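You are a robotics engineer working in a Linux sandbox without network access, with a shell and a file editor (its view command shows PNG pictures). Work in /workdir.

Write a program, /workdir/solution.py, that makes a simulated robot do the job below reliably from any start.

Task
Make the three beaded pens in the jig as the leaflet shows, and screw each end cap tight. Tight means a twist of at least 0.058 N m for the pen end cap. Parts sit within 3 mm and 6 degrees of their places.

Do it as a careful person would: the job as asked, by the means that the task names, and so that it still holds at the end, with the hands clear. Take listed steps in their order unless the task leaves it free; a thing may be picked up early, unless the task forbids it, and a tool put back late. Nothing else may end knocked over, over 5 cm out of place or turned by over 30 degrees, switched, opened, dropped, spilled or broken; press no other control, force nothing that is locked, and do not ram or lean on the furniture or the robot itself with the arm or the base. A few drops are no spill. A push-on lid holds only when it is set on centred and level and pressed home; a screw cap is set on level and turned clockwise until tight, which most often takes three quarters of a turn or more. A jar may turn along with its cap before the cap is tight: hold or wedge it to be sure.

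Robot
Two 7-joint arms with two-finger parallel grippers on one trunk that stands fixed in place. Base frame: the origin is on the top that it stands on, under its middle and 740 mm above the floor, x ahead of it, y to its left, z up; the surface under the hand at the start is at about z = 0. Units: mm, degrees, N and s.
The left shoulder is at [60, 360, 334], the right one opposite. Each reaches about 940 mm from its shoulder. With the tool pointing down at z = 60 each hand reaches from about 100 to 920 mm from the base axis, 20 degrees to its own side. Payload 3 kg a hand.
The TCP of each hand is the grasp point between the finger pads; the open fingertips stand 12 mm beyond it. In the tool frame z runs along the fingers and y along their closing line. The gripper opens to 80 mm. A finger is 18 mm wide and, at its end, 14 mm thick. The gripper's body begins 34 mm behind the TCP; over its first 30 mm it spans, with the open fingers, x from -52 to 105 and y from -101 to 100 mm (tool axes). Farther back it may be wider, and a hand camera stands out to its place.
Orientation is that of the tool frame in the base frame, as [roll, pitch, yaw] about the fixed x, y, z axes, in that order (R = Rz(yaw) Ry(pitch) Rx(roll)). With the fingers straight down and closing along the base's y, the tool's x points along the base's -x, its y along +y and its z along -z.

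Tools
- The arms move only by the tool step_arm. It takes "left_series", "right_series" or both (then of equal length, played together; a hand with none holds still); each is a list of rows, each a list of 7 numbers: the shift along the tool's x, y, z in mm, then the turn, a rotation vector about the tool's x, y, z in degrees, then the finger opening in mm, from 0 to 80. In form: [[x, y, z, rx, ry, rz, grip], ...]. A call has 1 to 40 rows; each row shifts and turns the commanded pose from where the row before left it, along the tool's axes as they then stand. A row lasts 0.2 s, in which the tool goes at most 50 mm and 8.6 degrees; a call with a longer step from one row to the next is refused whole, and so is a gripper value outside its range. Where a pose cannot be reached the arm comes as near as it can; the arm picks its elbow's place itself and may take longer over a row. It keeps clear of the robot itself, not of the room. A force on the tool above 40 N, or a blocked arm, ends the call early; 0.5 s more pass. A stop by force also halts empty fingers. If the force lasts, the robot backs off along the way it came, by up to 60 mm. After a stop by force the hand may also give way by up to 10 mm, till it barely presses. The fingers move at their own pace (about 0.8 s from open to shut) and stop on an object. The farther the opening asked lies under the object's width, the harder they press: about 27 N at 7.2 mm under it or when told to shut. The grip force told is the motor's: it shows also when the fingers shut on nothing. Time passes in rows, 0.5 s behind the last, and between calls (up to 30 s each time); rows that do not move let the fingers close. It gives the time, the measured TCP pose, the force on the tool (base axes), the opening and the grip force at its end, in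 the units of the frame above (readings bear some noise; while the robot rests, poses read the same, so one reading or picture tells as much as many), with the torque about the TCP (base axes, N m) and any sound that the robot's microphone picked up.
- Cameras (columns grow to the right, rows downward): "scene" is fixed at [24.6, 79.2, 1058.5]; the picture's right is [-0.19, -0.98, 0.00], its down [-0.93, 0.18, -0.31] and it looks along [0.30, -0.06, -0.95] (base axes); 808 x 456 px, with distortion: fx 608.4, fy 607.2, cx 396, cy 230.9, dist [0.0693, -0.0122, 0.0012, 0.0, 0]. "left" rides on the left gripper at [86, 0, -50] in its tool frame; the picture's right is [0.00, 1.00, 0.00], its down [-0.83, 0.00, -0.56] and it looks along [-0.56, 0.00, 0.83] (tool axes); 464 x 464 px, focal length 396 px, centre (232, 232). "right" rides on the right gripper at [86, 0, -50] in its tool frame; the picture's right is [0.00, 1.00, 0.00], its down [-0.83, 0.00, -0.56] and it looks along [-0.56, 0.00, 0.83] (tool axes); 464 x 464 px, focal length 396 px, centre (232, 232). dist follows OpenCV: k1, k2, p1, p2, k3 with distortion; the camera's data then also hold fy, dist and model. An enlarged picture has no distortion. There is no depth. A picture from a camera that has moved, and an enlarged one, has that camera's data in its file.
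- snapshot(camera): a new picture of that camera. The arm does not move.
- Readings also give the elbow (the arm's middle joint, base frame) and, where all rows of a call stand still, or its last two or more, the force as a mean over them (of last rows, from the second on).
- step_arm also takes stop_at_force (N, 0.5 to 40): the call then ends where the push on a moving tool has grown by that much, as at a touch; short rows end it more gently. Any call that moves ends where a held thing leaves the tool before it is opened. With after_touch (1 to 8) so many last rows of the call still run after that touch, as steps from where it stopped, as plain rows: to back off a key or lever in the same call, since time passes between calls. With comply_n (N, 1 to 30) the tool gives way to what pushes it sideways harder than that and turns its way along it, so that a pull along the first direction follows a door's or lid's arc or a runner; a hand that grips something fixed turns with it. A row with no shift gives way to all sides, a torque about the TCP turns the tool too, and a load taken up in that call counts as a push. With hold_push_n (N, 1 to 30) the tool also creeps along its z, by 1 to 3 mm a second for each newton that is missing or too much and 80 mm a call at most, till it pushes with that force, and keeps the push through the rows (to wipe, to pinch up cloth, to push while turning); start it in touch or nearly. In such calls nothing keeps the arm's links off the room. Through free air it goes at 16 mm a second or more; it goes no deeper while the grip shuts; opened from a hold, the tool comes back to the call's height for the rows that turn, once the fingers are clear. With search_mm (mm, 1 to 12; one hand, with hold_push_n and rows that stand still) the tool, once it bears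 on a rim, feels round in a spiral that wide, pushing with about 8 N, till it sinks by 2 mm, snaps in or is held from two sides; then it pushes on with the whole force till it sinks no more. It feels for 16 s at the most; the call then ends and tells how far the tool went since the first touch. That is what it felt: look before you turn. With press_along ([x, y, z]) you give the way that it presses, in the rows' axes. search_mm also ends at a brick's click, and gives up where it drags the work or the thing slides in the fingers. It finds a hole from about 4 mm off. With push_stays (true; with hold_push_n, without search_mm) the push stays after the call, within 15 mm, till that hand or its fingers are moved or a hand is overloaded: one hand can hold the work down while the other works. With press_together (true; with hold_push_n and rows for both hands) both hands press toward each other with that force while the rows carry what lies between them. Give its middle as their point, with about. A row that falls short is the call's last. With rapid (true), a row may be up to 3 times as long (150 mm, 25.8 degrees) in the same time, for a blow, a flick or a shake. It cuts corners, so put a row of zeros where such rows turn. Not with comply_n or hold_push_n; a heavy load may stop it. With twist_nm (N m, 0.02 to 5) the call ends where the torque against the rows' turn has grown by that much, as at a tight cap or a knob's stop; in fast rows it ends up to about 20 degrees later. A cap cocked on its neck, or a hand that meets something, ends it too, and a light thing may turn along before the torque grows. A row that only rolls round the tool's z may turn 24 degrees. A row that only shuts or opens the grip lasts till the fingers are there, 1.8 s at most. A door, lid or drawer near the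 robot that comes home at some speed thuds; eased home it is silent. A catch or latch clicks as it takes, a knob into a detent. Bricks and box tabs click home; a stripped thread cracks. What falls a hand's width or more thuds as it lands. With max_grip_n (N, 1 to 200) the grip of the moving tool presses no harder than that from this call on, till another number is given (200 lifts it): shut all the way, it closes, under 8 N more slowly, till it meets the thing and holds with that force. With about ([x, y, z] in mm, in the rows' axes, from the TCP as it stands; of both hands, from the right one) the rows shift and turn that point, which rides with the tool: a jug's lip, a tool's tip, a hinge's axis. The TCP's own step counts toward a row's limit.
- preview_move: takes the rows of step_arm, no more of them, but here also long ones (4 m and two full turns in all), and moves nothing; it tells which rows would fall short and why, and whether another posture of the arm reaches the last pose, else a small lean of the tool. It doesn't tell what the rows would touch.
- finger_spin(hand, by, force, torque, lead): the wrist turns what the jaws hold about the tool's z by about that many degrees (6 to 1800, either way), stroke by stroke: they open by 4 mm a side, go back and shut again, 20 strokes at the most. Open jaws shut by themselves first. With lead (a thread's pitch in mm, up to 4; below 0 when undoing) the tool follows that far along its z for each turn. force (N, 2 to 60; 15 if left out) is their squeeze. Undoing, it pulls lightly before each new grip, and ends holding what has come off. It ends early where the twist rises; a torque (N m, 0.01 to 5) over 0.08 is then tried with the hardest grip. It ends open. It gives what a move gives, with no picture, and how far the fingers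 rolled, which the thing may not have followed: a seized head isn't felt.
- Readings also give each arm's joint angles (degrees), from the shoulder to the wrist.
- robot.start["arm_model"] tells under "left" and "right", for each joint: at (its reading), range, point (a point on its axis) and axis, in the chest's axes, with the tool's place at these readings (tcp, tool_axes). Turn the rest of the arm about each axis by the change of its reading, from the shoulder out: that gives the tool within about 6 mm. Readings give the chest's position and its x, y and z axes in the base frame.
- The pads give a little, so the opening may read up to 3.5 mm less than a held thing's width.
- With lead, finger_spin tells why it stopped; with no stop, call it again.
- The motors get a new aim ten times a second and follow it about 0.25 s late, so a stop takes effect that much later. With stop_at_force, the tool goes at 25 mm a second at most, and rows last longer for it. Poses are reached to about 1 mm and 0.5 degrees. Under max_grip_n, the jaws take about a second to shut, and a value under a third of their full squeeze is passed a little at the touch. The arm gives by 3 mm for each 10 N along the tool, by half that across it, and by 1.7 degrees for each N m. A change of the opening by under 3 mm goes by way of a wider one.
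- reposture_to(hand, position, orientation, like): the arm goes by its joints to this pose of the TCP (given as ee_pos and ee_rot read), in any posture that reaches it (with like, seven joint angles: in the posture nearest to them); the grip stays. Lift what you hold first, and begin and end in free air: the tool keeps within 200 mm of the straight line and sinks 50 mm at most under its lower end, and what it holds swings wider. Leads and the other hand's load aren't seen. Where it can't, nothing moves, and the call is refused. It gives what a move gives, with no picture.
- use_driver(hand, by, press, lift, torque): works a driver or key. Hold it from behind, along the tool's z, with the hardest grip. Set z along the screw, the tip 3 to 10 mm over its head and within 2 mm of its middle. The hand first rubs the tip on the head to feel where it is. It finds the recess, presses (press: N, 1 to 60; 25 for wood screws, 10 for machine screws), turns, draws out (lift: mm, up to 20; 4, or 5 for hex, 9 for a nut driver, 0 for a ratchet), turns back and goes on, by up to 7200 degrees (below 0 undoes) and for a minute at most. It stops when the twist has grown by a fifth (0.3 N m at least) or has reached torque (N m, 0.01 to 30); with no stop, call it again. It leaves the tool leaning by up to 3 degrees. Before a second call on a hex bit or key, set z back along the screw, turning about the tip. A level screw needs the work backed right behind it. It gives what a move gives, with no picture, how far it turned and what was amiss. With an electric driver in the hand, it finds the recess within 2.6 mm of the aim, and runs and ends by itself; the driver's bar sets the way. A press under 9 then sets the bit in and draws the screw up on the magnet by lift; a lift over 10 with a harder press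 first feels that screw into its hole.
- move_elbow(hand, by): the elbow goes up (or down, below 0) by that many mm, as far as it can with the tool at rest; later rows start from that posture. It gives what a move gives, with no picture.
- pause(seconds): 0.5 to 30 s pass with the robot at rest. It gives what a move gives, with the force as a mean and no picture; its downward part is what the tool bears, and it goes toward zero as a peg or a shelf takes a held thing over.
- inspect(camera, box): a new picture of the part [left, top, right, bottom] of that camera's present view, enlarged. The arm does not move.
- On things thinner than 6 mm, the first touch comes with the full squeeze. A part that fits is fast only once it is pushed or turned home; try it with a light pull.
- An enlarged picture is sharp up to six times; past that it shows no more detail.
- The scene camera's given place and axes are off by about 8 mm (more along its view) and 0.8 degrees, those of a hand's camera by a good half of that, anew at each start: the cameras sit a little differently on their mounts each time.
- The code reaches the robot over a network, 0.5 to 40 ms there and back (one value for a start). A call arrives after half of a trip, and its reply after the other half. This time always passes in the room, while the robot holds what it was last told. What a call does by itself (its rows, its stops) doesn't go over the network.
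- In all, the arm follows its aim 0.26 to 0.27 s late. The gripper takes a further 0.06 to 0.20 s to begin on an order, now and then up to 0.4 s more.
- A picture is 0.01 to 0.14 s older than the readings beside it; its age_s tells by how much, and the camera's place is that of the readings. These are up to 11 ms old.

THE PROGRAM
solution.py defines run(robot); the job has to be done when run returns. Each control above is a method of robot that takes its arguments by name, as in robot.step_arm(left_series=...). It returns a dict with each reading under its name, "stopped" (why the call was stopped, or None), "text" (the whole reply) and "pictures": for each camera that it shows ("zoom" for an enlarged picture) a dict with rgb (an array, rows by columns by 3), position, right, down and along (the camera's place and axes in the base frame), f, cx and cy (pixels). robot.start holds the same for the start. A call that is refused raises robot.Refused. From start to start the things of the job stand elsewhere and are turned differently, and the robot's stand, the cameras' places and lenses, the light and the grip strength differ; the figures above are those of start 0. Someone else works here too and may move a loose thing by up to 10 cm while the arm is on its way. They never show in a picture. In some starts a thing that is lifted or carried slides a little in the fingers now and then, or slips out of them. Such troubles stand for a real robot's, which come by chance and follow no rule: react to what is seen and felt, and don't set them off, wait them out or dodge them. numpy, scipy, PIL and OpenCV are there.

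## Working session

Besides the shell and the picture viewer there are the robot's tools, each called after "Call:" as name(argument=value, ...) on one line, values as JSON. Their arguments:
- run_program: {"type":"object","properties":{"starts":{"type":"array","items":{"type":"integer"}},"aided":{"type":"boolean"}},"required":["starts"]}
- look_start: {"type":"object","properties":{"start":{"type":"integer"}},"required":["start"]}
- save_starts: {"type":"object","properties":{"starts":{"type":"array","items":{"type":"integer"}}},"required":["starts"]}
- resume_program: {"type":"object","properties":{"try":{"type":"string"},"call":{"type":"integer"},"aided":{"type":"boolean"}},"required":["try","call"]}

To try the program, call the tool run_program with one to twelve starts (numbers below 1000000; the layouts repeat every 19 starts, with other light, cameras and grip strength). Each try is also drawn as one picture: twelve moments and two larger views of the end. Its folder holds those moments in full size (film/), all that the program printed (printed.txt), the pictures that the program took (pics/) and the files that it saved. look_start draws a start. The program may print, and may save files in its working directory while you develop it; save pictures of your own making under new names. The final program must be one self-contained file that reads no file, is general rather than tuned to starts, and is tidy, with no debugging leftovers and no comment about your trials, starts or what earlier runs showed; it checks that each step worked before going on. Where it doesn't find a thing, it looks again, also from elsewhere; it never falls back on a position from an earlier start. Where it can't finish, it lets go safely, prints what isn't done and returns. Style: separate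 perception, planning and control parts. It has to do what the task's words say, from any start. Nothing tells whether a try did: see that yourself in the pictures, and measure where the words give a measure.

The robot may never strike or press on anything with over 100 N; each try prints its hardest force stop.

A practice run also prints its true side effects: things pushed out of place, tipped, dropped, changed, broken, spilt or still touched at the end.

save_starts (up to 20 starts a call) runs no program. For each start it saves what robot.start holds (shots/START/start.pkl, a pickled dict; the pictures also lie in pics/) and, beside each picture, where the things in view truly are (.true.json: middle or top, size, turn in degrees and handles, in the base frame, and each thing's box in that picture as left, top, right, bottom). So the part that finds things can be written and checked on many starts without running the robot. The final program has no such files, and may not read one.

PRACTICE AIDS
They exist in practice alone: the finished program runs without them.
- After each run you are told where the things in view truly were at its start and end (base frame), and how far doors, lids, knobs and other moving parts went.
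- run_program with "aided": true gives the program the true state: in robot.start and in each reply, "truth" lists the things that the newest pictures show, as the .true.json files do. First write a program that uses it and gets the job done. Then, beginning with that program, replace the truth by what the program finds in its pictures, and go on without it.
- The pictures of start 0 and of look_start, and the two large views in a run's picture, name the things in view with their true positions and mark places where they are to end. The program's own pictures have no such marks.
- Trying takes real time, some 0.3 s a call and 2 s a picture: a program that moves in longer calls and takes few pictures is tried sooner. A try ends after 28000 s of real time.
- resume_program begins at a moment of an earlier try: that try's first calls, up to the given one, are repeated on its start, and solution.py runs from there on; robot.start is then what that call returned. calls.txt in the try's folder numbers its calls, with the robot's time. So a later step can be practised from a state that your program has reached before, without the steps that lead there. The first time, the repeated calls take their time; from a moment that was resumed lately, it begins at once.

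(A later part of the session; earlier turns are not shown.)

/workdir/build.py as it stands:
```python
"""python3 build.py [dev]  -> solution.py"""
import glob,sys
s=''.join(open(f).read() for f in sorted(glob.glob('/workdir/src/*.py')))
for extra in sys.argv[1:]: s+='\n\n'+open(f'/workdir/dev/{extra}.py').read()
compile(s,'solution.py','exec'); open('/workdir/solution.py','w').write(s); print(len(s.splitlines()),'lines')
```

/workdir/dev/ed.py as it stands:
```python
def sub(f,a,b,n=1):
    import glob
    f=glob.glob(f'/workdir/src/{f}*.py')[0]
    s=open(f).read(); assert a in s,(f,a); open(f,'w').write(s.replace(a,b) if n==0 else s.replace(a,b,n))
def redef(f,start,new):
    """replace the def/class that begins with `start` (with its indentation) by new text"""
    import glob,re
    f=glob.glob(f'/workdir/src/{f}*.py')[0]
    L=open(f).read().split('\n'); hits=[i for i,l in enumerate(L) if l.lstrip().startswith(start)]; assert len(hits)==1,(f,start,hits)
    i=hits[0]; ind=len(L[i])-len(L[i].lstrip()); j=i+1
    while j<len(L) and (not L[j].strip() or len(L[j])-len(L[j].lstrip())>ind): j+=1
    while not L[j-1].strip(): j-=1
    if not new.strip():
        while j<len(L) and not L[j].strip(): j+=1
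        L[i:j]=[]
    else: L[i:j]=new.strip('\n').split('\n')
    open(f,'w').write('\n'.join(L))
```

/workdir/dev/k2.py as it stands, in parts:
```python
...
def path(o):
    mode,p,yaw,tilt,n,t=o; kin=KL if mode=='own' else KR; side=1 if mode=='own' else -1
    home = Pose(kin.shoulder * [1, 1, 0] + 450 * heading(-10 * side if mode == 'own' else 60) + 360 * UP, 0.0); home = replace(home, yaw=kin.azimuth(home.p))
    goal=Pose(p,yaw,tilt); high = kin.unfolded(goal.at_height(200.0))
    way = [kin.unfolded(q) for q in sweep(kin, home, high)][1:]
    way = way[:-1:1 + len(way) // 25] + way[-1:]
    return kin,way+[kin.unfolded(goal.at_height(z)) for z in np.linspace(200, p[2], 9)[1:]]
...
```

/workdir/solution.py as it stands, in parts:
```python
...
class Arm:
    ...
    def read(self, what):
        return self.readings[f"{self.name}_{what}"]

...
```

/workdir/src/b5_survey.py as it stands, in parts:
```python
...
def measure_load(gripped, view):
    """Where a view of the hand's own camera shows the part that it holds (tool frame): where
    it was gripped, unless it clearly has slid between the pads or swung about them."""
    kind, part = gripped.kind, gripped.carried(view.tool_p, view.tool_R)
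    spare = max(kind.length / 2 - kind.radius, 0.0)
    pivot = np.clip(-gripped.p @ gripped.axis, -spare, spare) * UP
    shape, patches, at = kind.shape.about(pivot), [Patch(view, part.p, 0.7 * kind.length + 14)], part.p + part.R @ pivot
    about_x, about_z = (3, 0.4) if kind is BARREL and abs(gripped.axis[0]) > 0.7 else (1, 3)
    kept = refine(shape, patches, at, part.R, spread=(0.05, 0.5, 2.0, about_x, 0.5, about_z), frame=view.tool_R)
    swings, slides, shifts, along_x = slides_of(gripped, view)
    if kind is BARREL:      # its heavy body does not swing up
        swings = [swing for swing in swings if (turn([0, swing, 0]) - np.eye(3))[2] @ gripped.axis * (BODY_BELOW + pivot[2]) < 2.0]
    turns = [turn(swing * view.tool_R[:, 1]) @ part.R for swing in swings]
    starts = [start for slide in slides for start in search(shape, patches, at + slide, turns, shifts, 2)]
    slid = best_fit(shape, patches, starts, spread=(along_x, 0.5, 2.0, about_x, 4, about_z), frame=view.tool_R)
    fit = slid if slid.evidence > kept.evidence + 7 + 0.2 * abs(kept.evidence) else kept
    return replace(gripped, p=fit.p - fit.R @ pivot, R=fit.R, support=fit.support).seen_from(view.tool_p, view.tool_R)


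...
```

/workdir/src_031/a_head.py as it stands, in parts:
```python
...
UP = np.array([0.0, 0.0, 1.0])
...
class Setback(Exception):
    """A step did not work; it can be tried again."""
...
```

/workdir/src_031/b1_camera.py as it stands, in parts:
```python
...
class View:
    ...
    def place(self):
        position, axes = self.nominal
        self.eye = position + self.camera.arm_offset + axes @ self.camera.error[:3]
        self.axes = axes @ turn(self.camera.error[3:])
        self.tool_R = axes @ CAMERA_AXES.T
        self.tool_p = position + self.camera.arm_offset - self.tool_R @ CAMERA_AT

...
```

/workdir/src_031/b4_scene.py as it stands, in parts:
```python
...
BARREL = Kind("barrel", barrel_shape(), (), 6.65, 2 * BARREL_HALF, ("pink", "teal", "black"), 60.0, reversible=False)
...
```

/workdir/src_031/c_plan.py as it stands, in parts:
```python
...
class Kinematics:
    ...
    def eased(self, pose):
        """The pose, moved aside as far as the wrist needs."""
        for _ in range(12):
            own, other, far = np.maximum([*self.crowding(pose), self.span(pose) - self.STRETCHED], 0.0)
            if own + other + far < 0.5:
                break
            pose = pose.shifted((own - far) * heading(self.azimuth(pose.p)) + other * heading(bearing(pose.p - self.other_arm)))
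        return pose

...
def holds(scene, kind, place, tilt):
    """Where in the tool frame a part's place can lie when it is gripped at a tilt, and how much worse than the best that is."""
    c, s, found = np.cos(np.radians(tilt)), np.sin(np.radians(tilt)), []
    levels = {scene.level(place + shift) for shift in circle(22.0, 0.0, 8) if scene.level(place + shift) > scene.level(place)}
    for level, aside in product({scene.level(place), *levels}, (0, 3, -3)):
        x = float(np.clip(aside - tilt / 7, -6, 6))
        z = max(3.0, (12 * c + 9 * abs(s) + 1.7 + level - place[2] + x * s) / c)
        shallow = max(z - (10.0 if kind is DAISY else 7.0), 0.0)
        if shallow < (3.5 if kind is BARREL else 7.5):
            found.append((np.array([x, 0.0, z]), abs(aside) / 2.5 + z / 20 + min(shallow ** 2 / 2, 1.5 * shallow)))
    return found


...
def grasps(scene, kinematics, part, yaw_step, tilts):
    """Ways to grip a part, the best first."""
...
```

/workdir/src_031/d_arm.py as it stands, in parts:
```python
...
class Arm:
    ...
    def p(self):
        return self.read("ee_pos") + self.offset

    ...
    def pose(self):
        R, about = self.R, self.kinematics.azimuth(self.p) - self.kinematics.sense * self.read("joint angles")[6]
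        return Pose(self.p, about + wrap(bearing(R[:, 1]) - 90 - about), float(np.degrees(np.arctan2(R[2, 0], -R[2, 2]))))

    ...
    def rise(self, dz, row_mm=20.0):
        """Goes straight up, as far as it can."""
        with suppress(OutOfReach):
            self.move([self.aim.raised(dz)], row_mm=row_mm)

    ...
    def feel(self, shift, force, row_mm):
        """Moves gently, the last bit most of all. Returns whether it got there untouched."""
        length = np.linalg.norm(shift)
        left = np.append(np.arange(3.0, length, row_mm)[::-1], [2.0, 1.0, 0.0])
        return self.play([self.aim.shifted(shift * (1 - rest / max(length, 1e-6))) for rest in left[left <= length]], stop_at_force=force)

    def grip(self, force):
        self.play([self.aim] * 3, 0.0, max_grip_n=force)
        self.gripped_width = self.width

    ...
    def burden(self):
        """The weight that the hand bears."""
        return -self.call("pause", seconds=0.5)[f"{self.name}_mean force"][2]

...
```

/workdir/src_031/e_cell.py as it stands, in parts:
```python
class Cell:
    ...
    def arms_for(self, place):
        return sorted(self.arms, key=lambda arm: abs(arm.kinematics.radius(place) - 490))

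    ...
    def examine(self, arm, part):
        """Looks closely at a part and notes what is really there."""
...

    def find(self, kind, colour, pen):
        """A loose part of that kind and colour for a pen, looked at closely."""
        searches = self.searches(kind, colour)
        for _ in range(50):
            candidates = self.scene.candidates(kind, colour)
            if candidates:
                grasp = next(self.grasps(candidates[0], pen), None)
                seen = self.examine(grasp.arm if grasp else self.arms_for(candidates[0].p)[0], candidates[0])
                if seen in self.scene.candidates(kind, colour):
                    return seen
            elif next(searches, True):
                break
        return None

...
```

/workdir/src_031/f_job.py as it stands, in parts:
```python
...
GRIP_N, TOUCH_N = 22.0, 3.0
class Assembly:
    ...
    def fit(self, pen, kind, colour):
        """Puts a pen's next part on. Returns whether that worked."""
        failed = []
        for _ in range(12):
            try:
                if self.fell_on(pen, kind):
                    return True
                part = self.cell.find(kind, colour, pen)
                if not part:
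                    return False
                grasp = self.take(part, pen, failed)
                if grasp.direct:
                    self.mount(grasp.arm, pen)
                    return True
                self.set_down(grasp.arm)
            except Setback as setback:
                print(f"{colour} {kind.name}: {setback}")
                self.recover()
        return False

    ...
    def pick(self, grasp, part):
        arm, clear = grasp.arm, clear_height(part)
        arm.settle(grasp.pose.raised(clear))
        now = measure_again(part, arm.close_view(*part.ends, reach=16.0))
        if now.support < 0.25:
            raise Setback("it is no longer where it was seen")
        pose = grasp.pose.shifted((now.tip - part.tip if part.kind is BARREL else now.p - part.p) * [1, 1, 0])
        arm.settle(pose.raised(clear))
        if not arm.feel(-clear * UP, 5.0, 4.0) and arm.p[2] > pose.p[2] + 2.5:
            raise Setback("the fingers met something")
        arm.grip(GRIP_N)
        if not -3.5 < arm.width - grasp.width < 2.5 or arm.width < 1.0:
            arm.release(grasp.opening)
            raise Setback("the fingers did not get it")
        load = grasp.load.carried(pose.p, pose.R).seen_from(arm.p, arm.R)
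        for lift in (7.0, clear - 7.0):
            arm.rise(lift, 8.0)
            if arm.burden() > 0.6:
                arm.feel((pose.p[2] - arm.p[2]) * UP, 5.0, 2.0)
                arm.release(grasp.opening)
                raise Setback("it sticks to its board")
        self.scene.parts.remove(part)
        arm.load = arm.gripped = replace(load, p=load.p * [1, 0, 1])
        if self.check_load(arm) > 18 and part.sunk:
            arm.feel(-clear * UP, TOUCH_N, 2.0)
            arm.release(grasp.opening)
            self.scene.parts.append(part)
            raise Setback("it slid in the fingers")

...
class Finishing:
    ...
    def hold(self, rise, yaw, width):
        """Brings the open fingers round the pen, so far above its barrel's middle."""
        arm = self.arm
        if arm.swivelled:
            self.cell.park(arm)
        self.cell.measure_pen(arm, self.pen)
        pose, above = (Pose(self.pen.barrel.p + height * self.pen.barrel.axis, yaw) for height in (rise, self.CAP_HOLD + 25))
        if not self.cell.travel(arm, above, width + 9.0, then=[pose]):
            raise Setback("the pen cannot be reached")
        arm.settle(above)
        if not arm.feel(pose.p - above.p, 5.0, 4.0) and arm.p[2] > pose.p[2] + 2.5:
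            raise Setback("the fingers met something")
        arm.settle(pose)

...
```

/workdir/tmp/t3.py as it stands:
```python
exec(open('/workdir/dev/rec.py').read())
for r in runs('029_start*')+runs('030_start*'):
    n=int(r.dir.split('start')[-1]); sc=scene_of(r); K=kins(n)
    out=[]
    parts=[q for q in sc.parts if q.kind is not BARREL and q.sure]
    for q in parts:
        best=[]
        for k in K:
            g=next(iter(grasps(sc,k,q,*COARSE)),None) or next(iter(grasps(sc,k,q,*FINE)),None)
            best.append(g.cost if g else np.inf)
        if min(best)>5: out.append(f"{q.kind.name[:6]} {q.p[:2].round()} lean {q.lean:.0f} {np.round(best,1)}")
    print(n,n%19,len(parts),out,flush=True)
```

```bash
cd /workdir && cat > tmp/e33.py <<'EOF'
import sys; sys.path.insert(0,'/workdir/dev')
from ed import *
sub('b5',"    fit = slid if slid.evidence > kept.evidence + 7 + 0.2 * abs(kept.evidence) else kept\n",
"    fit = slid if slid.evidence > kept.evidence + 7 + (0.2 if kind is BARREL else 1.0) * abs(kept.evidence) else kept\n")
sub('c',"9 * abs(s) + 1.7 + level","9 * abs(s) + 2.2 + level")
sub('f','''        if not arm.feel(-clear * UP, 5.0, 4.0) and arm.p[2] > pose.p[2] + 2.5:
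            raise Setback("the fingers met something")
        arm.grip(GRIP_N)
''','''        arm.reach_down(-clear * UP)
        arm.grip(GRIP_N)
''')
sub('f','''        if not arm.feel(pose.p - above.p, 5.0, 4.0) and arm.p[2] > pose.p[2] + 2.5:
            raise Setback("the fingers met something")
''','''        arm.reach_down(pose.p - above.p)
''')
sub('d','''    def grip(self, force):
''','''    def reach_down(self, shift):
        """Lowers the open fingers round a part, and keeps them just off what it stands on."""
        goal = self.p + shift
        if not self.feel(shift, 5.0, 4.0):
            if self.p[2] > goal[2] + 2.5:
                raise Setback("the fingers met something")
            self.rise(1.0)

    def grip(self, force):
''')
sub('f',"arm.burden() > 0.6","arm.burden() > 0.8")
redef('e','def find(','''
    def find(self, kind, colour, pen, choice):
        """A loose part of that kind and colour for a pen, looked at closely. Of several it takes the
        easiest to grip, or as a later choice another."""
        searches = self.searches(kind, colour)
        for _ in range(50):
            candidates = self.scene.candidates(kind, colour)
            if candidates:
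                best = {part: next(self.grasps(part, pen), None) for part in [part for part in candidates if part.sure] or candidates[:1]}
                part = sorted(best, key=lambda part: best[part].cost if best[part] else np.inf)[choice % len(best)]
                seen = self.examine(best[part].arm if best[part] else self.arms_for(part.p)[0], part)
                if seen in self.scene.candidates(kind, colour):
                    return seen
            elif next(searches, True):
                break
        return None
''')
sub('f','''        for _ in range(12):
            try:
                if self.fell_on''','''        for attempt in range(12):
            try:
                if self.fell_on''')
sub('f',"self.cell.find(kind, colour, pen)","self.cell.find(kind, colour, pen, attempt // 4)")
EOF
python3 tmp/e33.py && python3 build.py hook && timeout 550 python3 tmp/t3.py | cut -c1-330
```

```text
2608 lines
75 18 16 ['end ca [ 150. -125.] lean 1 [12.   7.3]', 'end ca [314. -79.] lean 180 [29.3 29.5]', 'round  [307. -10.] lean 87 [29.1 29.5]', 'round  [307.   9.] lean 88 [31.  30.7]']
76 0 14 ['round  [189. 296.] lean 85 [18.7  6.4]']
77 1 13 ['round  [258. 431.] lean 5 [5.9 8.4]']
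78 2 14 ['round  [339. -41.] lean 4 [16.2 16.1]', 'round  [292. 343.] lean 5 [9.5 5.2]']
79 3 14 ['round  [408. 246.] lean 83 [19.5 19.8]', 'end ca [ 103. -227.] lean 1 [22.3 13.3]', 'end ca [ 272. -429.] lean 2 [ 7.  11.5]']
80 4 14 ['round  [261. 383.] lean 87 [6.4 7.2]']
81 5 14 []
82 6 13 ['round  [236.  -7.] lean 4 [14.3 14.1]']
83 7 14 ['end ca [ 193. -293.] lean 1 [ 5.  12.3]', 'end ca [ 127. -167.] lean 0 [12.6 11.9]']
84 8 14 []
85 9 14 ['round  [400.  85.] lean 5 [7.3 7.3]', 'lanter [328. 367.] lean 90 [5.9 5.9]']
86 10 14 ['round  [150. 256.] lean 6 [7.1 6.1]', 'round  [226. 289.] lean 82 [ 8.  21.1]', 'round  [382. -13.] lean 82 [inf inf]', 'round  [308. 166.] lean 83 [20.3 20.9]', 'end ca [ 381. -498.] lean 168 [inf 22.]', 'end ca [ 240. -375.] lean 0 [12.7  inf]']
87 11 13 ['round  [202.  24.] lean 8 [14.7 14.7]', 'round  [193. 240.] lean 84 [21. 20.]', 'round  [237.  83.] lean 6 [19.4 19.4]', 'end ca [243. -36.] lean 1 [14. 14.]']
88 12 14 ['round  [249. 204.] lean 87 [19.6  5.3]', 'end ca [ 145. -183.] lean 1 [13.4 13.9]', 'end ca [365. -42.] lean 180 [34.4 34.5]', 'round  [261. 402.] lean 89 [25.6 27.4]']
89 13 14 ['round  [453. 233.] lean 85 [19.4 19.7]', 'end ca [ 126. -254.] lean 1 [20. inf]', 'end ca [ 323. -397.] lean 1 [ 5.4 12.1]']
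90 14 13 ['round  [207. 344.] lean 3 [5.8 5.6]', 'round  [491. 201.] lean 5 [5.2 6.4]', 'end ca [ 309. -413.] lean 3 [7.6 5.8]', 'wooden [239. -56.] lean 88 [24.4 24.5]']
91 15 16 ['end ca [ 157. -256.] lean 1 [12.1 12.1]', 'wooden [308.  -6.] lean 85 [inf inf]', 'wooden [309.   7.] lean 83 [inf inf]']
92 16 13 ['end ca [ 246. -418.] lean 2 [ 6.6 12.2]', 'end ca [ 277. -468.] lean 2 [15.8 10.9]']
93 17 14 ['end ca [ 192. -373.] lean 1 [17.5  inf]']
94 18 14 ['round  [406. 449.] lean 64 [17.6 34.9]', 'end ca [ 151. -125.] lean 1 [11.9  7. ]', 'round  [360. 275.] lean 89 [20.3 20.7]']
```

```bash
cd /workdir && cat > tmp/e34.py <<'EOF'
import sys; sys.path.insert(0,'/workdir/dev')
from ed import *
sub('c',"        z = max(3.0, (12 * c + 9 * abs(s) + 2.2 + level - place[2] + x * s) / c)\n",
"""        least = (12 * c + 9 * abs(s) + 1.7 + level - place[2] + x * s) / c
        z = max(3.0, least, min(least + 0.6, 7.1))          # the fingertips keep a little farther off where that costs no hold
""")
EOF
python3 tmp/e34.py && python3 build.py hook && timeout 550 python3 tmp/t3.py | cut -c1-330 | grep "^8[267]\|^89"
```

```text
2609 lines
82 6 13 []
86 10 14 ['round  [150. 256.] lean 6 [6.8 5.4]', 'round  [226. 289.] lean 82 [ 7.4 20.5]', 'round  [382. -13.] lean 82 [26.6 26.6]', 'round  [308. 166.] lean 83 [20.1 20.6]', 'end ca [ 381. -498.] lean 168 [ inf 21.9]', 'end ca [ 240. -375.] lean 0 [11.8  inf]']
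87 11 13 ['round  [193. 240.] lean 84 [21.  19.5]', 'round  [237.  83.] lean 6 [18.7 18.7]']
89 13 14 ['round  [453. 233.] lean 85 [19.3 19.7]', 'end ca [ 126. -254.] lean 1 [19.6  inf]', 'end ca [ 323. -397.] lean 1 [ 5.4 11.6]']
```

```bash
cd /workdir && python3 build.py && (python3 -m pyflakes solution.py 2>&1 | head; python3 - <<'EOF'
import re,ast
s=open('solution.py').read(); t=ast.parse(s)
names=set()
for n in ast.walk(t):
    if isinstance(n,(ast.FunctionDef,ast.ClassDef)): names.add(n.name)
    if isinstance(n,ast.Assign):
        for x in n.targets:
            for y in ast.walk(x):
                if isinstance(y,ast.Name) and y.id.isupper(): names.add(y.id)
                if isinstance(y,ast.Attribute): names.add(y.attr)
for n in sorted(names):
    if len(re.findall(r'\b'+n+r'\b',s))<2: print('unused',n)
L=[len(l) for l in s.splitlines()]
print(len(L),max(L),sum(l>140 for l in L),sum(l>120 for l in L))
EOF
); cat src/b1_camera.py; sed -n 1,125p src/b2_fit.py
```

```text
2505 lines
python3.13: No module named pyflakes
2505 205 29 124


# ======================================================================================
# Perception: cameras
# ======================================================================================

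class Camera:
    """A hand camera: how far it sits off its nominal mount (shift and turn, own axes), how
    well that is known, and how far its arm's frame lies off the common one."""

    def __init__(self):
        self.error, self.doubt, self.arm_offset = np.zeros(6), 9.0, np.zeros(3)


class View:
    """One picture together with the poses of its camera and of the tool that bears it."""

    def __init__(self, picture, camera, opening):
        self.rgb, self.camera, self.opening = np.asarray(picture["rgb"], np.uint8), camera, opening
        self.f, self.centre = float(picture["f"]), np.array([picture["cx"], picture["cy"]]) - 0.5
        u, _, vt = np.linalg.svd(np.column_stack([picture["right"], picture["down"], picture["along"]]))
        self.nominal = np.array(picture["position"], float), u @ vt
        self.place()

    def place(self):
        position, axes = self.nominal
        self.eye = position + self.camera.arm_offset + axes @ self.camera.error[:3]
        self.axes = axes @ turn(self.camera.error[3:])
        self.tool_R = axes @ CAMERA_AXES.T
        self.tool_p = position + self.camera.arm_offset - self.tool_R @ CAMERA_AT

    def depth(self, points):
        return (np.asarray(points, float) - self.eye) @ self.axes[:, 2]

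    def project(self, points):
        local = (np.asarray(points, float) - self.eye) @ self.axes
        return self.centre + self.f * local[..., :2] / np.maximum(local[..., 2:], 1.0)

    def rays(self, pixels):
        flat = (np.asarray(pixels, float) - self.centre) / self.f
        return unit(np.concatenate([flat, np.ones_like(flat[..., :1])], -1) @ self.axes.T)

    def on_level(self, pixels, z):
        rays = self.rays(pixels)
        return self.eye + rays * ((z - self.eye[2]) / np.minimum(rays[..., 2:], -1e-3))

    def shows(self, points):
        """Whether these points lie in the picture with no finger before them."""
        pixels, doubt = self.project(points), self.camera.doubt
        inside = ((pixels >= 2) & (pixels <= np.array(self.rgb.shape[1::-1]) - 3)).all(-1)
        eye, ray = (self.eye - self.tool_p) @ self.tool_R, (points - self.eye) @ self.tool_R
        inward, onward = np.maximum(-ray[..., 0], 1e-6), np.maximum(ray[..., 2], 1e-6)
        enter = (eye[0] - 9.0 - doubt) / inward
        leave = np.minimum(np.minimum((eye[0] + 11.0) / inward, (12.0 + doubt - eye[2]) / onward), 1.0)
        return inside & ((leave < enter) | (np.abs(eye[1] + leave * ray[..., 1]) < self.opening / 2 - doubt))


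def match_features(views):
    """Pairs of views with the pixels at which both show the same spots."""
    sift, found = cv2.SIFT_create(900, contrastThreshold=0.015, enable_precise_upscale=True), []
    for view in views:
        rows, columns = np.indices(view.rgb.shape[:2])
        mask = view.shows(view.eye + 400 * view.rays(np.dstack([columns, rows]))).astype(np.uint8)
        points, descriptors = sift.detectAndCompute(cv2.cvtColor(view.rgb, cv2.COLOR_RGB2GRAY), mask)
        found.append((np.array([point.pt for point in points]), descriptors))
    pairs = []
    for i, (points_i, descriptors_i) in enumerate(found):
        for j, (points_j, descriptors_j) in enumerate(found[:i]):
            if min(len(points_i), len(points_j)) < 8 or np.linalg.norm(views[i].eye - views[j].eye) < 40:
                continue
            good = np.array([(a.queryIdx, a.trainIdx) for a, b in cv2.BFMatcher().knnMatch(descriptors_i, descriptors_j, k=2)
                             if a.distance < 0.75 * b.distance])
            if len(good) >= 6:
                pairs.append((views[i], views[j], points_i[good[:, 0]], points_j[good[:, 1]]))
    return pairs


def epipolar_errors(a, b, pixels_a, pixels_b):
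    base, rays_b = unit(b.eye - a.eye), b.rays(pixels_b)
    normal_a, normal_b = cross(base, a.rays(pixels_a)), cross(base, rays_b)
    return a.f * (normal_a * rays_b).sum(1) / np.sqrt((normal_a ** 2 + normal_b ** 2).sum(1))


def triangulate(a, b, pixels_a, pixels_b):
    rays_a, rays_b = a.rays(pixels_a), b.rays(pixels_b)
    across = cross(rays_a, rays_b)
    reach = (cross(b.eye - a.eye, rays_b) * across).sum(1) / np.maximum((across ** 2).sum(1), 1e-9)
    return a.eye + rays_a * reach[:, None]


def calibrate(cameras, views):
    """Finds the two cameras' errors from spots seen in several views. Returns those spots."""
    pairs = match_features(views)
    spread = np.array(2 * [12.0, 12.0, 12.0, 1.0, 1.0, 1.0] + 3 * [0.7])

    def errors(x):
        for camera, error, sign in zip(cameras, (x[:6], x[6:12]), (0.5, -0.5)):
            camera.error, camera.arm_offset = error, sign * x[12:]
        for view in views:
            view.place()
        return [epipolar_errors(*pair) for pair in pairs]

    x = np.zeros(15)
    for scale in (5.0, 2.0, 0.8, 0.4, 0.25):
        kept = [np.abs(error) < 4 * scale for error in errors(x)]
        pairs = [(a, b, pa[keep], pb[keep]) for (a, b, pa, pb), keep in zip(pairs, kept) if keep.sum() >= 5]
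        x = optimize.least_squares(lambda x: np.concatenate([*errors(x), 0.25 * x / spread]), x,
                                   loss="soft_l1", f_scale=scale, max_nfev=4).x
    errors(x)
    for camera in cameras:
        camera.doubt = 3.0
    return np.vstack([np.zeros((0, 3))] + [triangulate(*pair) for pair in pairs])


def calibrate_near(camera, sightings, middle):
    """Refines a camera's error from close views of known places, given as (view, place,
    pixel). The places may be turned together about their middle. Returns whether they agree."""
    start, spread = np.concatenate([camera.error, camera.arm_offset, [0.0]]), np.array([3, 3, 3, 0.5, 0.5, 0.5, 2, 2, 2, 1])

    def errors(x):
        camera.error, camera.arm_offset, R = x[:6], x[6:9], turn(x[9] * UP)
        for view, _, _ in sightings:
            view.place()
        return np.concatenate([(view.project(middle + R @ (place - middle)) - pixel) * view.depth(place) / view.f
                               for view, place, pixel in sightings] + [0.15 * (x - start) / spread])

    x = optimize.least_squares(errors, start, loss="soft_l1", f_scale=0.2).x
    agree = np.abs(errors(x)).mean() < 0.6
    errors(x if agree else start)
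    camera.doubt = 0.8 if agree else camera.doubt
    return agree


def stitch(whole, quarters):
    """One fine picture from the enlarged quarters of a picture, evened out to its brightness."""
    rows = np.asarray(whole["rgb"]).shape[0] // 2
    evened = []
    for (i, j), quarter in zip(product((0, 1), repeat=2), quarters):
        wanted = np.asarray(whole["rgb"])[i * rows:(i + 1) * rows, j * rows:(j + 1) * rows].mean((0, 1))
        rgb = np.asarray(quarter["rgb"], np.float32)
        evened.append(np.clip(rgb * wanted / np.maximum(rgb.mean((0, 1)), 1.0), 0, 255).astype(np.uint8))
    return {**quarters[0], "rgb": np.vstack([np.hstack(evened[:2]), np.hstack(evened[2:])])}


# ======================================================================================
# Perception: fitting the edges of a known shape to pictures
# ======================================================================================

@dataclass
class Lines:
    """Edge samples: places, directions, the normals of the two faces that meet there, and
    the weight of a sample when it is an outline (one face seen) or a crease (both seen)."""
    at: np.ndarray
    along: np.ndarray
    face_a: np.ndarray
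    face_b: np.ndarray
    outline: np.ndarray
    crease: np.ndarray

    @staticmethod
    def through(corners, face_a, face_b, outline, crease, step=1.0):
        """Samples a chain of corners; the normals are given once or for each link."""
        corners = np.asarray(corners, float)
        links = np.diff(corners, axis=0)
        lengths = np.linalg.norm(links, axis=1)
        marks = np.concatenate([[0.0], np.cumsum(lengths)])
        count = max(1, round(marks[-1] / step))
        spots = (np.arange(count) + 0.5) * marks[-1] / count
        i = np.searchsorted(marks, spots) - 1
        faces = [np.broadcast_to(unit(face), links.shape)[i] for face in (face_a, face_b)]
        weights = [np.full(count, weight * marks[-1] / count) for weight in (outline, crease)]
        return Lines(corners[i] + unit(links[i]) * (spots - marks[i])[:, None], unit(links[i]), *faces, *weights)

    @staticmethod
    def join(parts):
        return Lines(*(np.concatenate([getattr(part, name) for part in parts]) for name in Lines.__annotations__))


class Shape:
    """A rigid shape: convex bodies give outlines, lines give all other edges."""

    def __init__(self, bodies=(), lines=(), hides=None):
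        self.bodies, self.lines, self.hides = bodies, Lines.join(lines) if lines else None, hides
        self.points = np.vstack([*bodies, *([self.lines.at] if lines else [])])

    def about(self, point):
        """The same shape with its origin at a point of it."""
        hides = self.hides and (lambda at, sight: self.hides(at + point, sight))
        return Shape([body - point for body in self.bodies], [replace(self.lines, at=self.lines.at - point)], hides)

    def edges(self, eye):
        """Places, directions and weights of the edges seen from the eye (own frame)."""
        found = [self.outline_of(body, eye) for body in self.bodies]
        if self.lines:
            lines, sight = self.lines, unit(eye - self.lines.at)
            a, b = (lines.face_a * sight).sum(1), (lines.face_b * sight).sum(1)
            weight = np.where(np.minimum(a, b) > 0.06, lines.crease, np.where(a * b < 0, lines.outline, 0.0))
            weight = weight * np.linalg.norm(cross(lines.along, sight), axis=1)
            found.append((lines.at[weight > 0], lines.along[weight > 0], weight[weight > 0]))
        at, along, weight = (np.concatenate(column) for column in zip(*found))
        if self.hides:
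            seen = ~self.hides(at, unit(eye - at))
            at, along, weight = at[seen], along[seen], weight[seen]
        return at, along, weight

    @staticmethod
    def outline_of(body, eye, step=1.0):
        sight = unit(body.mean(0) - eye)
        side = unit(cross(sight, [0.6, 0.64, 0.48]))
        flat = (body - eye) @ np.column_stack([side, cross(sight, side)]) / ((body - eye) @ sight)[:, None]
        flat *= np.linalg.norm(body.mean(0) - eye)
        loop = cv2.convexHull(flat.astype(np.float32), returnPoints=False)[:, 0]
        loop = np.append(loop, loop[0])
        marks = np.concatenate([[0.0], np.cumsum(np.linalg.norm(np.diff(flat[loop], axis=0), axis=1))])
        spots = np.arange(0.5 * step, marks[-1], step)
        i = np.searchsorted(marks, spots) - 1
        links = body[loop[i + 1]] - body[loop[i]]
        share = (spots - marks[i]) / (marks[i + 1] - marks[i])
        return body[loop[i]] + links * share[:, None], unit(links), np.full(len(spots), step)


def sample(image, pixels, border=cv2.BORDER_CONSTANT):
    pixels = np.asarray(pixels, np.float32)
    flat = pixels.reshape(-1, pixels.shape[-2], 2) if pixels.ndim > 2 else pixels[None]
    values = cv2.remap(image, flat, None, cv2.INTER_LINEAR, borderMode=border)
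    return values.reshape(pixels.shape[:-1] + image.shape[2:])


def sharp_gradients(rgb, blur=1.0, shown=None):
    """Colour gradients without the soft ones of shadows and wood grain, scaled so that 1
    is what just stands out from the picture's own grain."""
    tone = np.sqrt(rgb.astype(np.float32) + 12.0)
    band = cv2.GaussianBlur(tone, (0, 0), blur) - cv2.GaussianBlur(tone, (0, 0), 2.6 * blur)
    gx, gy = (cv2.Scharr(band, cv2.CV_32F, dx, 1 - dx, scale=blur / 32) for dx in (1, 0))
    sizes = np.sqrt((gx ** 2 + gy ** 2).sum(2))
    floor = max(3.5 * np.percentile(sizes[::3, ::3] if shown is None or not shown.any() else sizes[shown], 35), 0.02)
    return gx / floor, gy / floor


def edge_field(gx, gy, faint=2.0):
    """Complex picture: its size tells how clearly an edge is there (0 to 1), its angle is
    twice that of the edge's normal."""
    xx, yy, xy = (gx * gx).sum(2), (gy * gy).sum(2), (gx * gy).sum(2)
    return (xx - yy + 2j * xy) / (xx + yy + faint ** 2)


class Patch:
    """The part of a view round a place, made ready for edge fitting."""
    FINEST_MM = 0.11

    def __init__(self, view, place, reach):
        self.view = view
        mm_per_px, size = max(view.depth(place), 50.0) / view.f, np.array(view.rgb.shape[1::-1])
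        low = np.clip(np.floor(view.project(place) - 1.25 * reach / mm_per_px), 0, size - 24).astype(int)
        high = np.clip(np.ceil(view.project(place) + 1.25 * reach / mm_per_px), low + 24, size).astype(int)
        crop = view.rgb[low[1]:high[1], low[0]:high[0]]
        self.zoom = min(1.0, mm_per_px / self.FINEST_MM)
        self.rgb = cv2.resize(crop, None, fx=self.zoom, fy=self.zoom, interpolation=cv2.INTER_AREA)
        self.low, self.mm_per_px = low, mm_per_px / self.zoom
        self.gx, self.gy = sharp_gradients(self.rgb)

    def project(self, points):
        return (self.view.project(points) - self.low + 0.5) * self.zoom - 0.5

    def edges_of(self, shape, p, R):
        """The shape's visible edges: places in space, pixels, normals, weights."""
        at, along, weight = shape.edges(R.T @ (self.view.eye - p))
```

```bash
cd /workdir && awk 'length>138{print FILENAME":"FNR": "$0}' src/*.py | sed 's/^src\///'
```

```text
b3_shapes.py:86:     lines = [Lines.through([corner - half * face, corner + half * face], sides[i - 1], sides[i], *((0.0, 0.3) if i % 12 == 6 else (1.0, 0.0)))
b4_scene.py:28: CAP = Kind("end cap", cap_shape(), (leaning((0, 360), (45, 60), (90, 12), (160, 45)), directions(18, 180)), 6.35, 15.0, ("chrome",), reversible=False)
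b4_scene.py:267:         misfits, limit = np.array([[colour_misfit(part.hsv, name) for name in kind.colours] for part in parts]), 4.0 if kind is BARREL else 2.5
b4_scene.py:278:         return sorted((part for part in self.parts if not part.examined and may_be(part)), key=lambda part: colour_misfit(part.hsv, colour))
b5_survey.py:84:     return best_fit(shape, patches, [(R @ [foot, middle, 0], R) for middle in middles], spread=(2, 5, 0, 0, 0, 0.5), frame=R, reaches=(3, 1.5, 0.8))
b5_survey.py:184:     starts = sorted(((fit.p, R) for R in spun([fit.R], range(-28, 30, 4))), key=lambda start: -judge(shape, patches, *start, reach=0.3).evidence)
b5_survey.py:208:     flat, yaws, scores = np.where(view.shows(points), sample(strange, view.project(points)), np.float32(3.0)), np.arange(0.0, 180.0, 5.0), []
b5_survey.py:236:         middles = place + np.array([(z - 10) / sight[2] * sight + shift * direction for z in np.arange(6.0, 75.0, 3.0) for shift in range(-9, 10, 3)])
b5_survey.py:239:         seeing = sorted((view for view in views if view.shows(place + along * direction).all()), key=lambda view: np.linalg.norm(view.eye - place))[:3]
b5_survey.py:243:             cost = cost + sample(blurred, view.project(points), cv2.BORDER_REPLICATE) @ np.where(np.abs(along[:, 0]) < 30, 1.0, -1.0) / 7 / len(seeing)
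c_plan.py:179:         return np.where(reached & (floor > least_floor) & (rest > least), 4 * np.clip((ample - rest) / (ample - least), 0, 1) ** 2, np.inf)
c_plan.py:196:     for (rank, depth), tilt, way in product(enumerate(depths), (0, -20, 20, 40, -35, 55), kinematics.yaws(place, yaw + np.arange(-180, 180, 20))):
c_plan.py:208:     poses = [Pose.looking_at(place, way, tilt, height) for tilt in (CAMERA_DOWN_TILT, 20, 5, 48) for way in kinematics.yaws(place, range(-180, 180, 20))]
c_plan.py:209:     options = [Option(abs(pose.yaw - yaw) / 80 + abs(pose.tilt - CAMERA_DOWN_TILT) / 8 + strain(kinematics, pose), pose, opening) for pose in poses]
c_plan.py:219:         return [(bearing(line) - 90, turn_onto(line, unit(line * [1, 1, 0])), 0.1 * angle_between(line, line * [1, 1, 0])) for line in lines]
c_plan.py:225:         found += [(yaw, np.eye(3), askew)] if kind is ROUND or askew > 85 and kind is not BARREL else [(yaw, squared, 0.3 * askew)] if askew < 16 else []
c_plan.py:279:                 cost = rank / 2 + abs(tilt) / 20 + poor + strain(kinematics, pose, clear_height(part)) + (kind is DAISY and width > 15) / 2
c_plan.py:282:                     upright = [abs(tilt) for tilt in upright_tilts(load) if askew < 6 and poor < 4.5 and (kind is not CAP or abs(tilt) < 20)]
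c_plan.py:284:                         options.append(Option(cost + askew / 2 + upright[0] / 25 + 2 * (kind is CAP and upright[0] > 5), pose, width + FINGER_PLAY, load))
c_plan.py:286:                         options.append(Option(cost + 9 + min(askew, 8) / 2 + least_unrest(load) / 8, pose, width + FINGER_PLAY, load, direct=False))
c_plan.py:301:     room = np.minimum(distance_to(scene.obstacles() + scene.slabs(), spots, 50.0), distance_to(scene.screens(), spots + 45 * UP, 130.0) / 2.6)
c_plan.py:311:     barrels = [Part(BARREL, scene.socket(pen) * [1, 1, 0] + (PLATE_TOP + BARREL_HALF) * UP, np.eye(3), None, sunk=1.0) for pen in scene.pens]
c_plan.py:313:                     pens=[replace(pen, stack=[BARREL, ROUND, DAISY, ROUND, CAP], barrel=barrel) for pen, barrel in zip(scene.pens, barrels)])
c_plan.py:328:             options.append(Option(cost + placed.unrest / 4 + abs(tilt) / 60 + (height + lowest) / 4 + strain(kinematics, pose, 30), pose, opening, load))
c_plan.py:346:             options.append(Option(rank / 2 + abs(tilt) / 25 + abs(way - near_yaw) / 200 + (kind is CAP and way < kinematics.middle_yaw(place) - 30) * 3 + strain(kinematics, pose, 50), pose, opening, load))
c_plan.py:360:     return [replace(pose, p=kinematics.shoulder + (r0 + share * (r1 - r0)) * heading(a0 + share * (a1 - a0))).at_height(pose.p[2]) for pose, share in poses]
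d_arm.py:13:         self.kinematics = Kinematics(readings["arm_model"][name], np.array(readings["chest position"]), np.transpose(readings["chest axes"]))
d_arm.py:72:             return max(np.linalg.norm(b.p - a.p) / row_mm, np.hypot(b.yaw - a.yaw, b.tilt - a.tilt) / (self.ROLL_DEG if rolling else self.ROW_DEG), 1e-6)
e_cell.py:64:             if self.visit(arm, viewpoints(self.scene, arm.kinematics, places[0], depths, arm.aim.yaw, arm.width, arm.load, eyes, but, along=along)):
e_cell.py:148:             scene.parts += find_fallen(views, colour, [part.p for part in scene.parts + [pen.barrel for pen in scene.pens] if part and part.kind is BARREL])
e_cell.py:202:         return max((one for one in seen if one.support > 0.3 and np.linalg.norm(one.p - part.p) < 60), key=lambda one: one.support, default=None)
f_job.py:24:         parts = {part: None for kind, colour in wanted for part in self.scene.candidates(kind, colour) if part.sure and kind is not BARREL}
f_job.py:237:             fit = kind.flats and self.cell.measure_seat(self.arm, self.pen, kind, index, spun([np.eye(3)], np.arange(0.0, kind.period, 5.0)), 2.0)
```

```bash
cd /workdir && ls && ls runs | tail -5 && wc -l src/*.py && awk 'length>138{print FILENAME":"FNR": "$0}' src/*.py | wc -l
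```

```text
build.py
dev
lg.sh
mont.py
pics
runs
shots
solution.py
src
src_016
src_019
src_026
src_028
src_029
src_031
start0
tmp
031_start96
031_start97
031_start98
031_start99
032_start108
   112 src/a_head.py
   142 src/b1_camera.py
   223 src/b2_fit.py
   174 src/b3_shapes.py
   278 src/b4_scene.py
   302 src/b5_survey.py
   396 src/c_plan.py
   219 src/d_arm.py
   297 src/e_cell.py
   362 src/f_job.py
  2505 total
33
```

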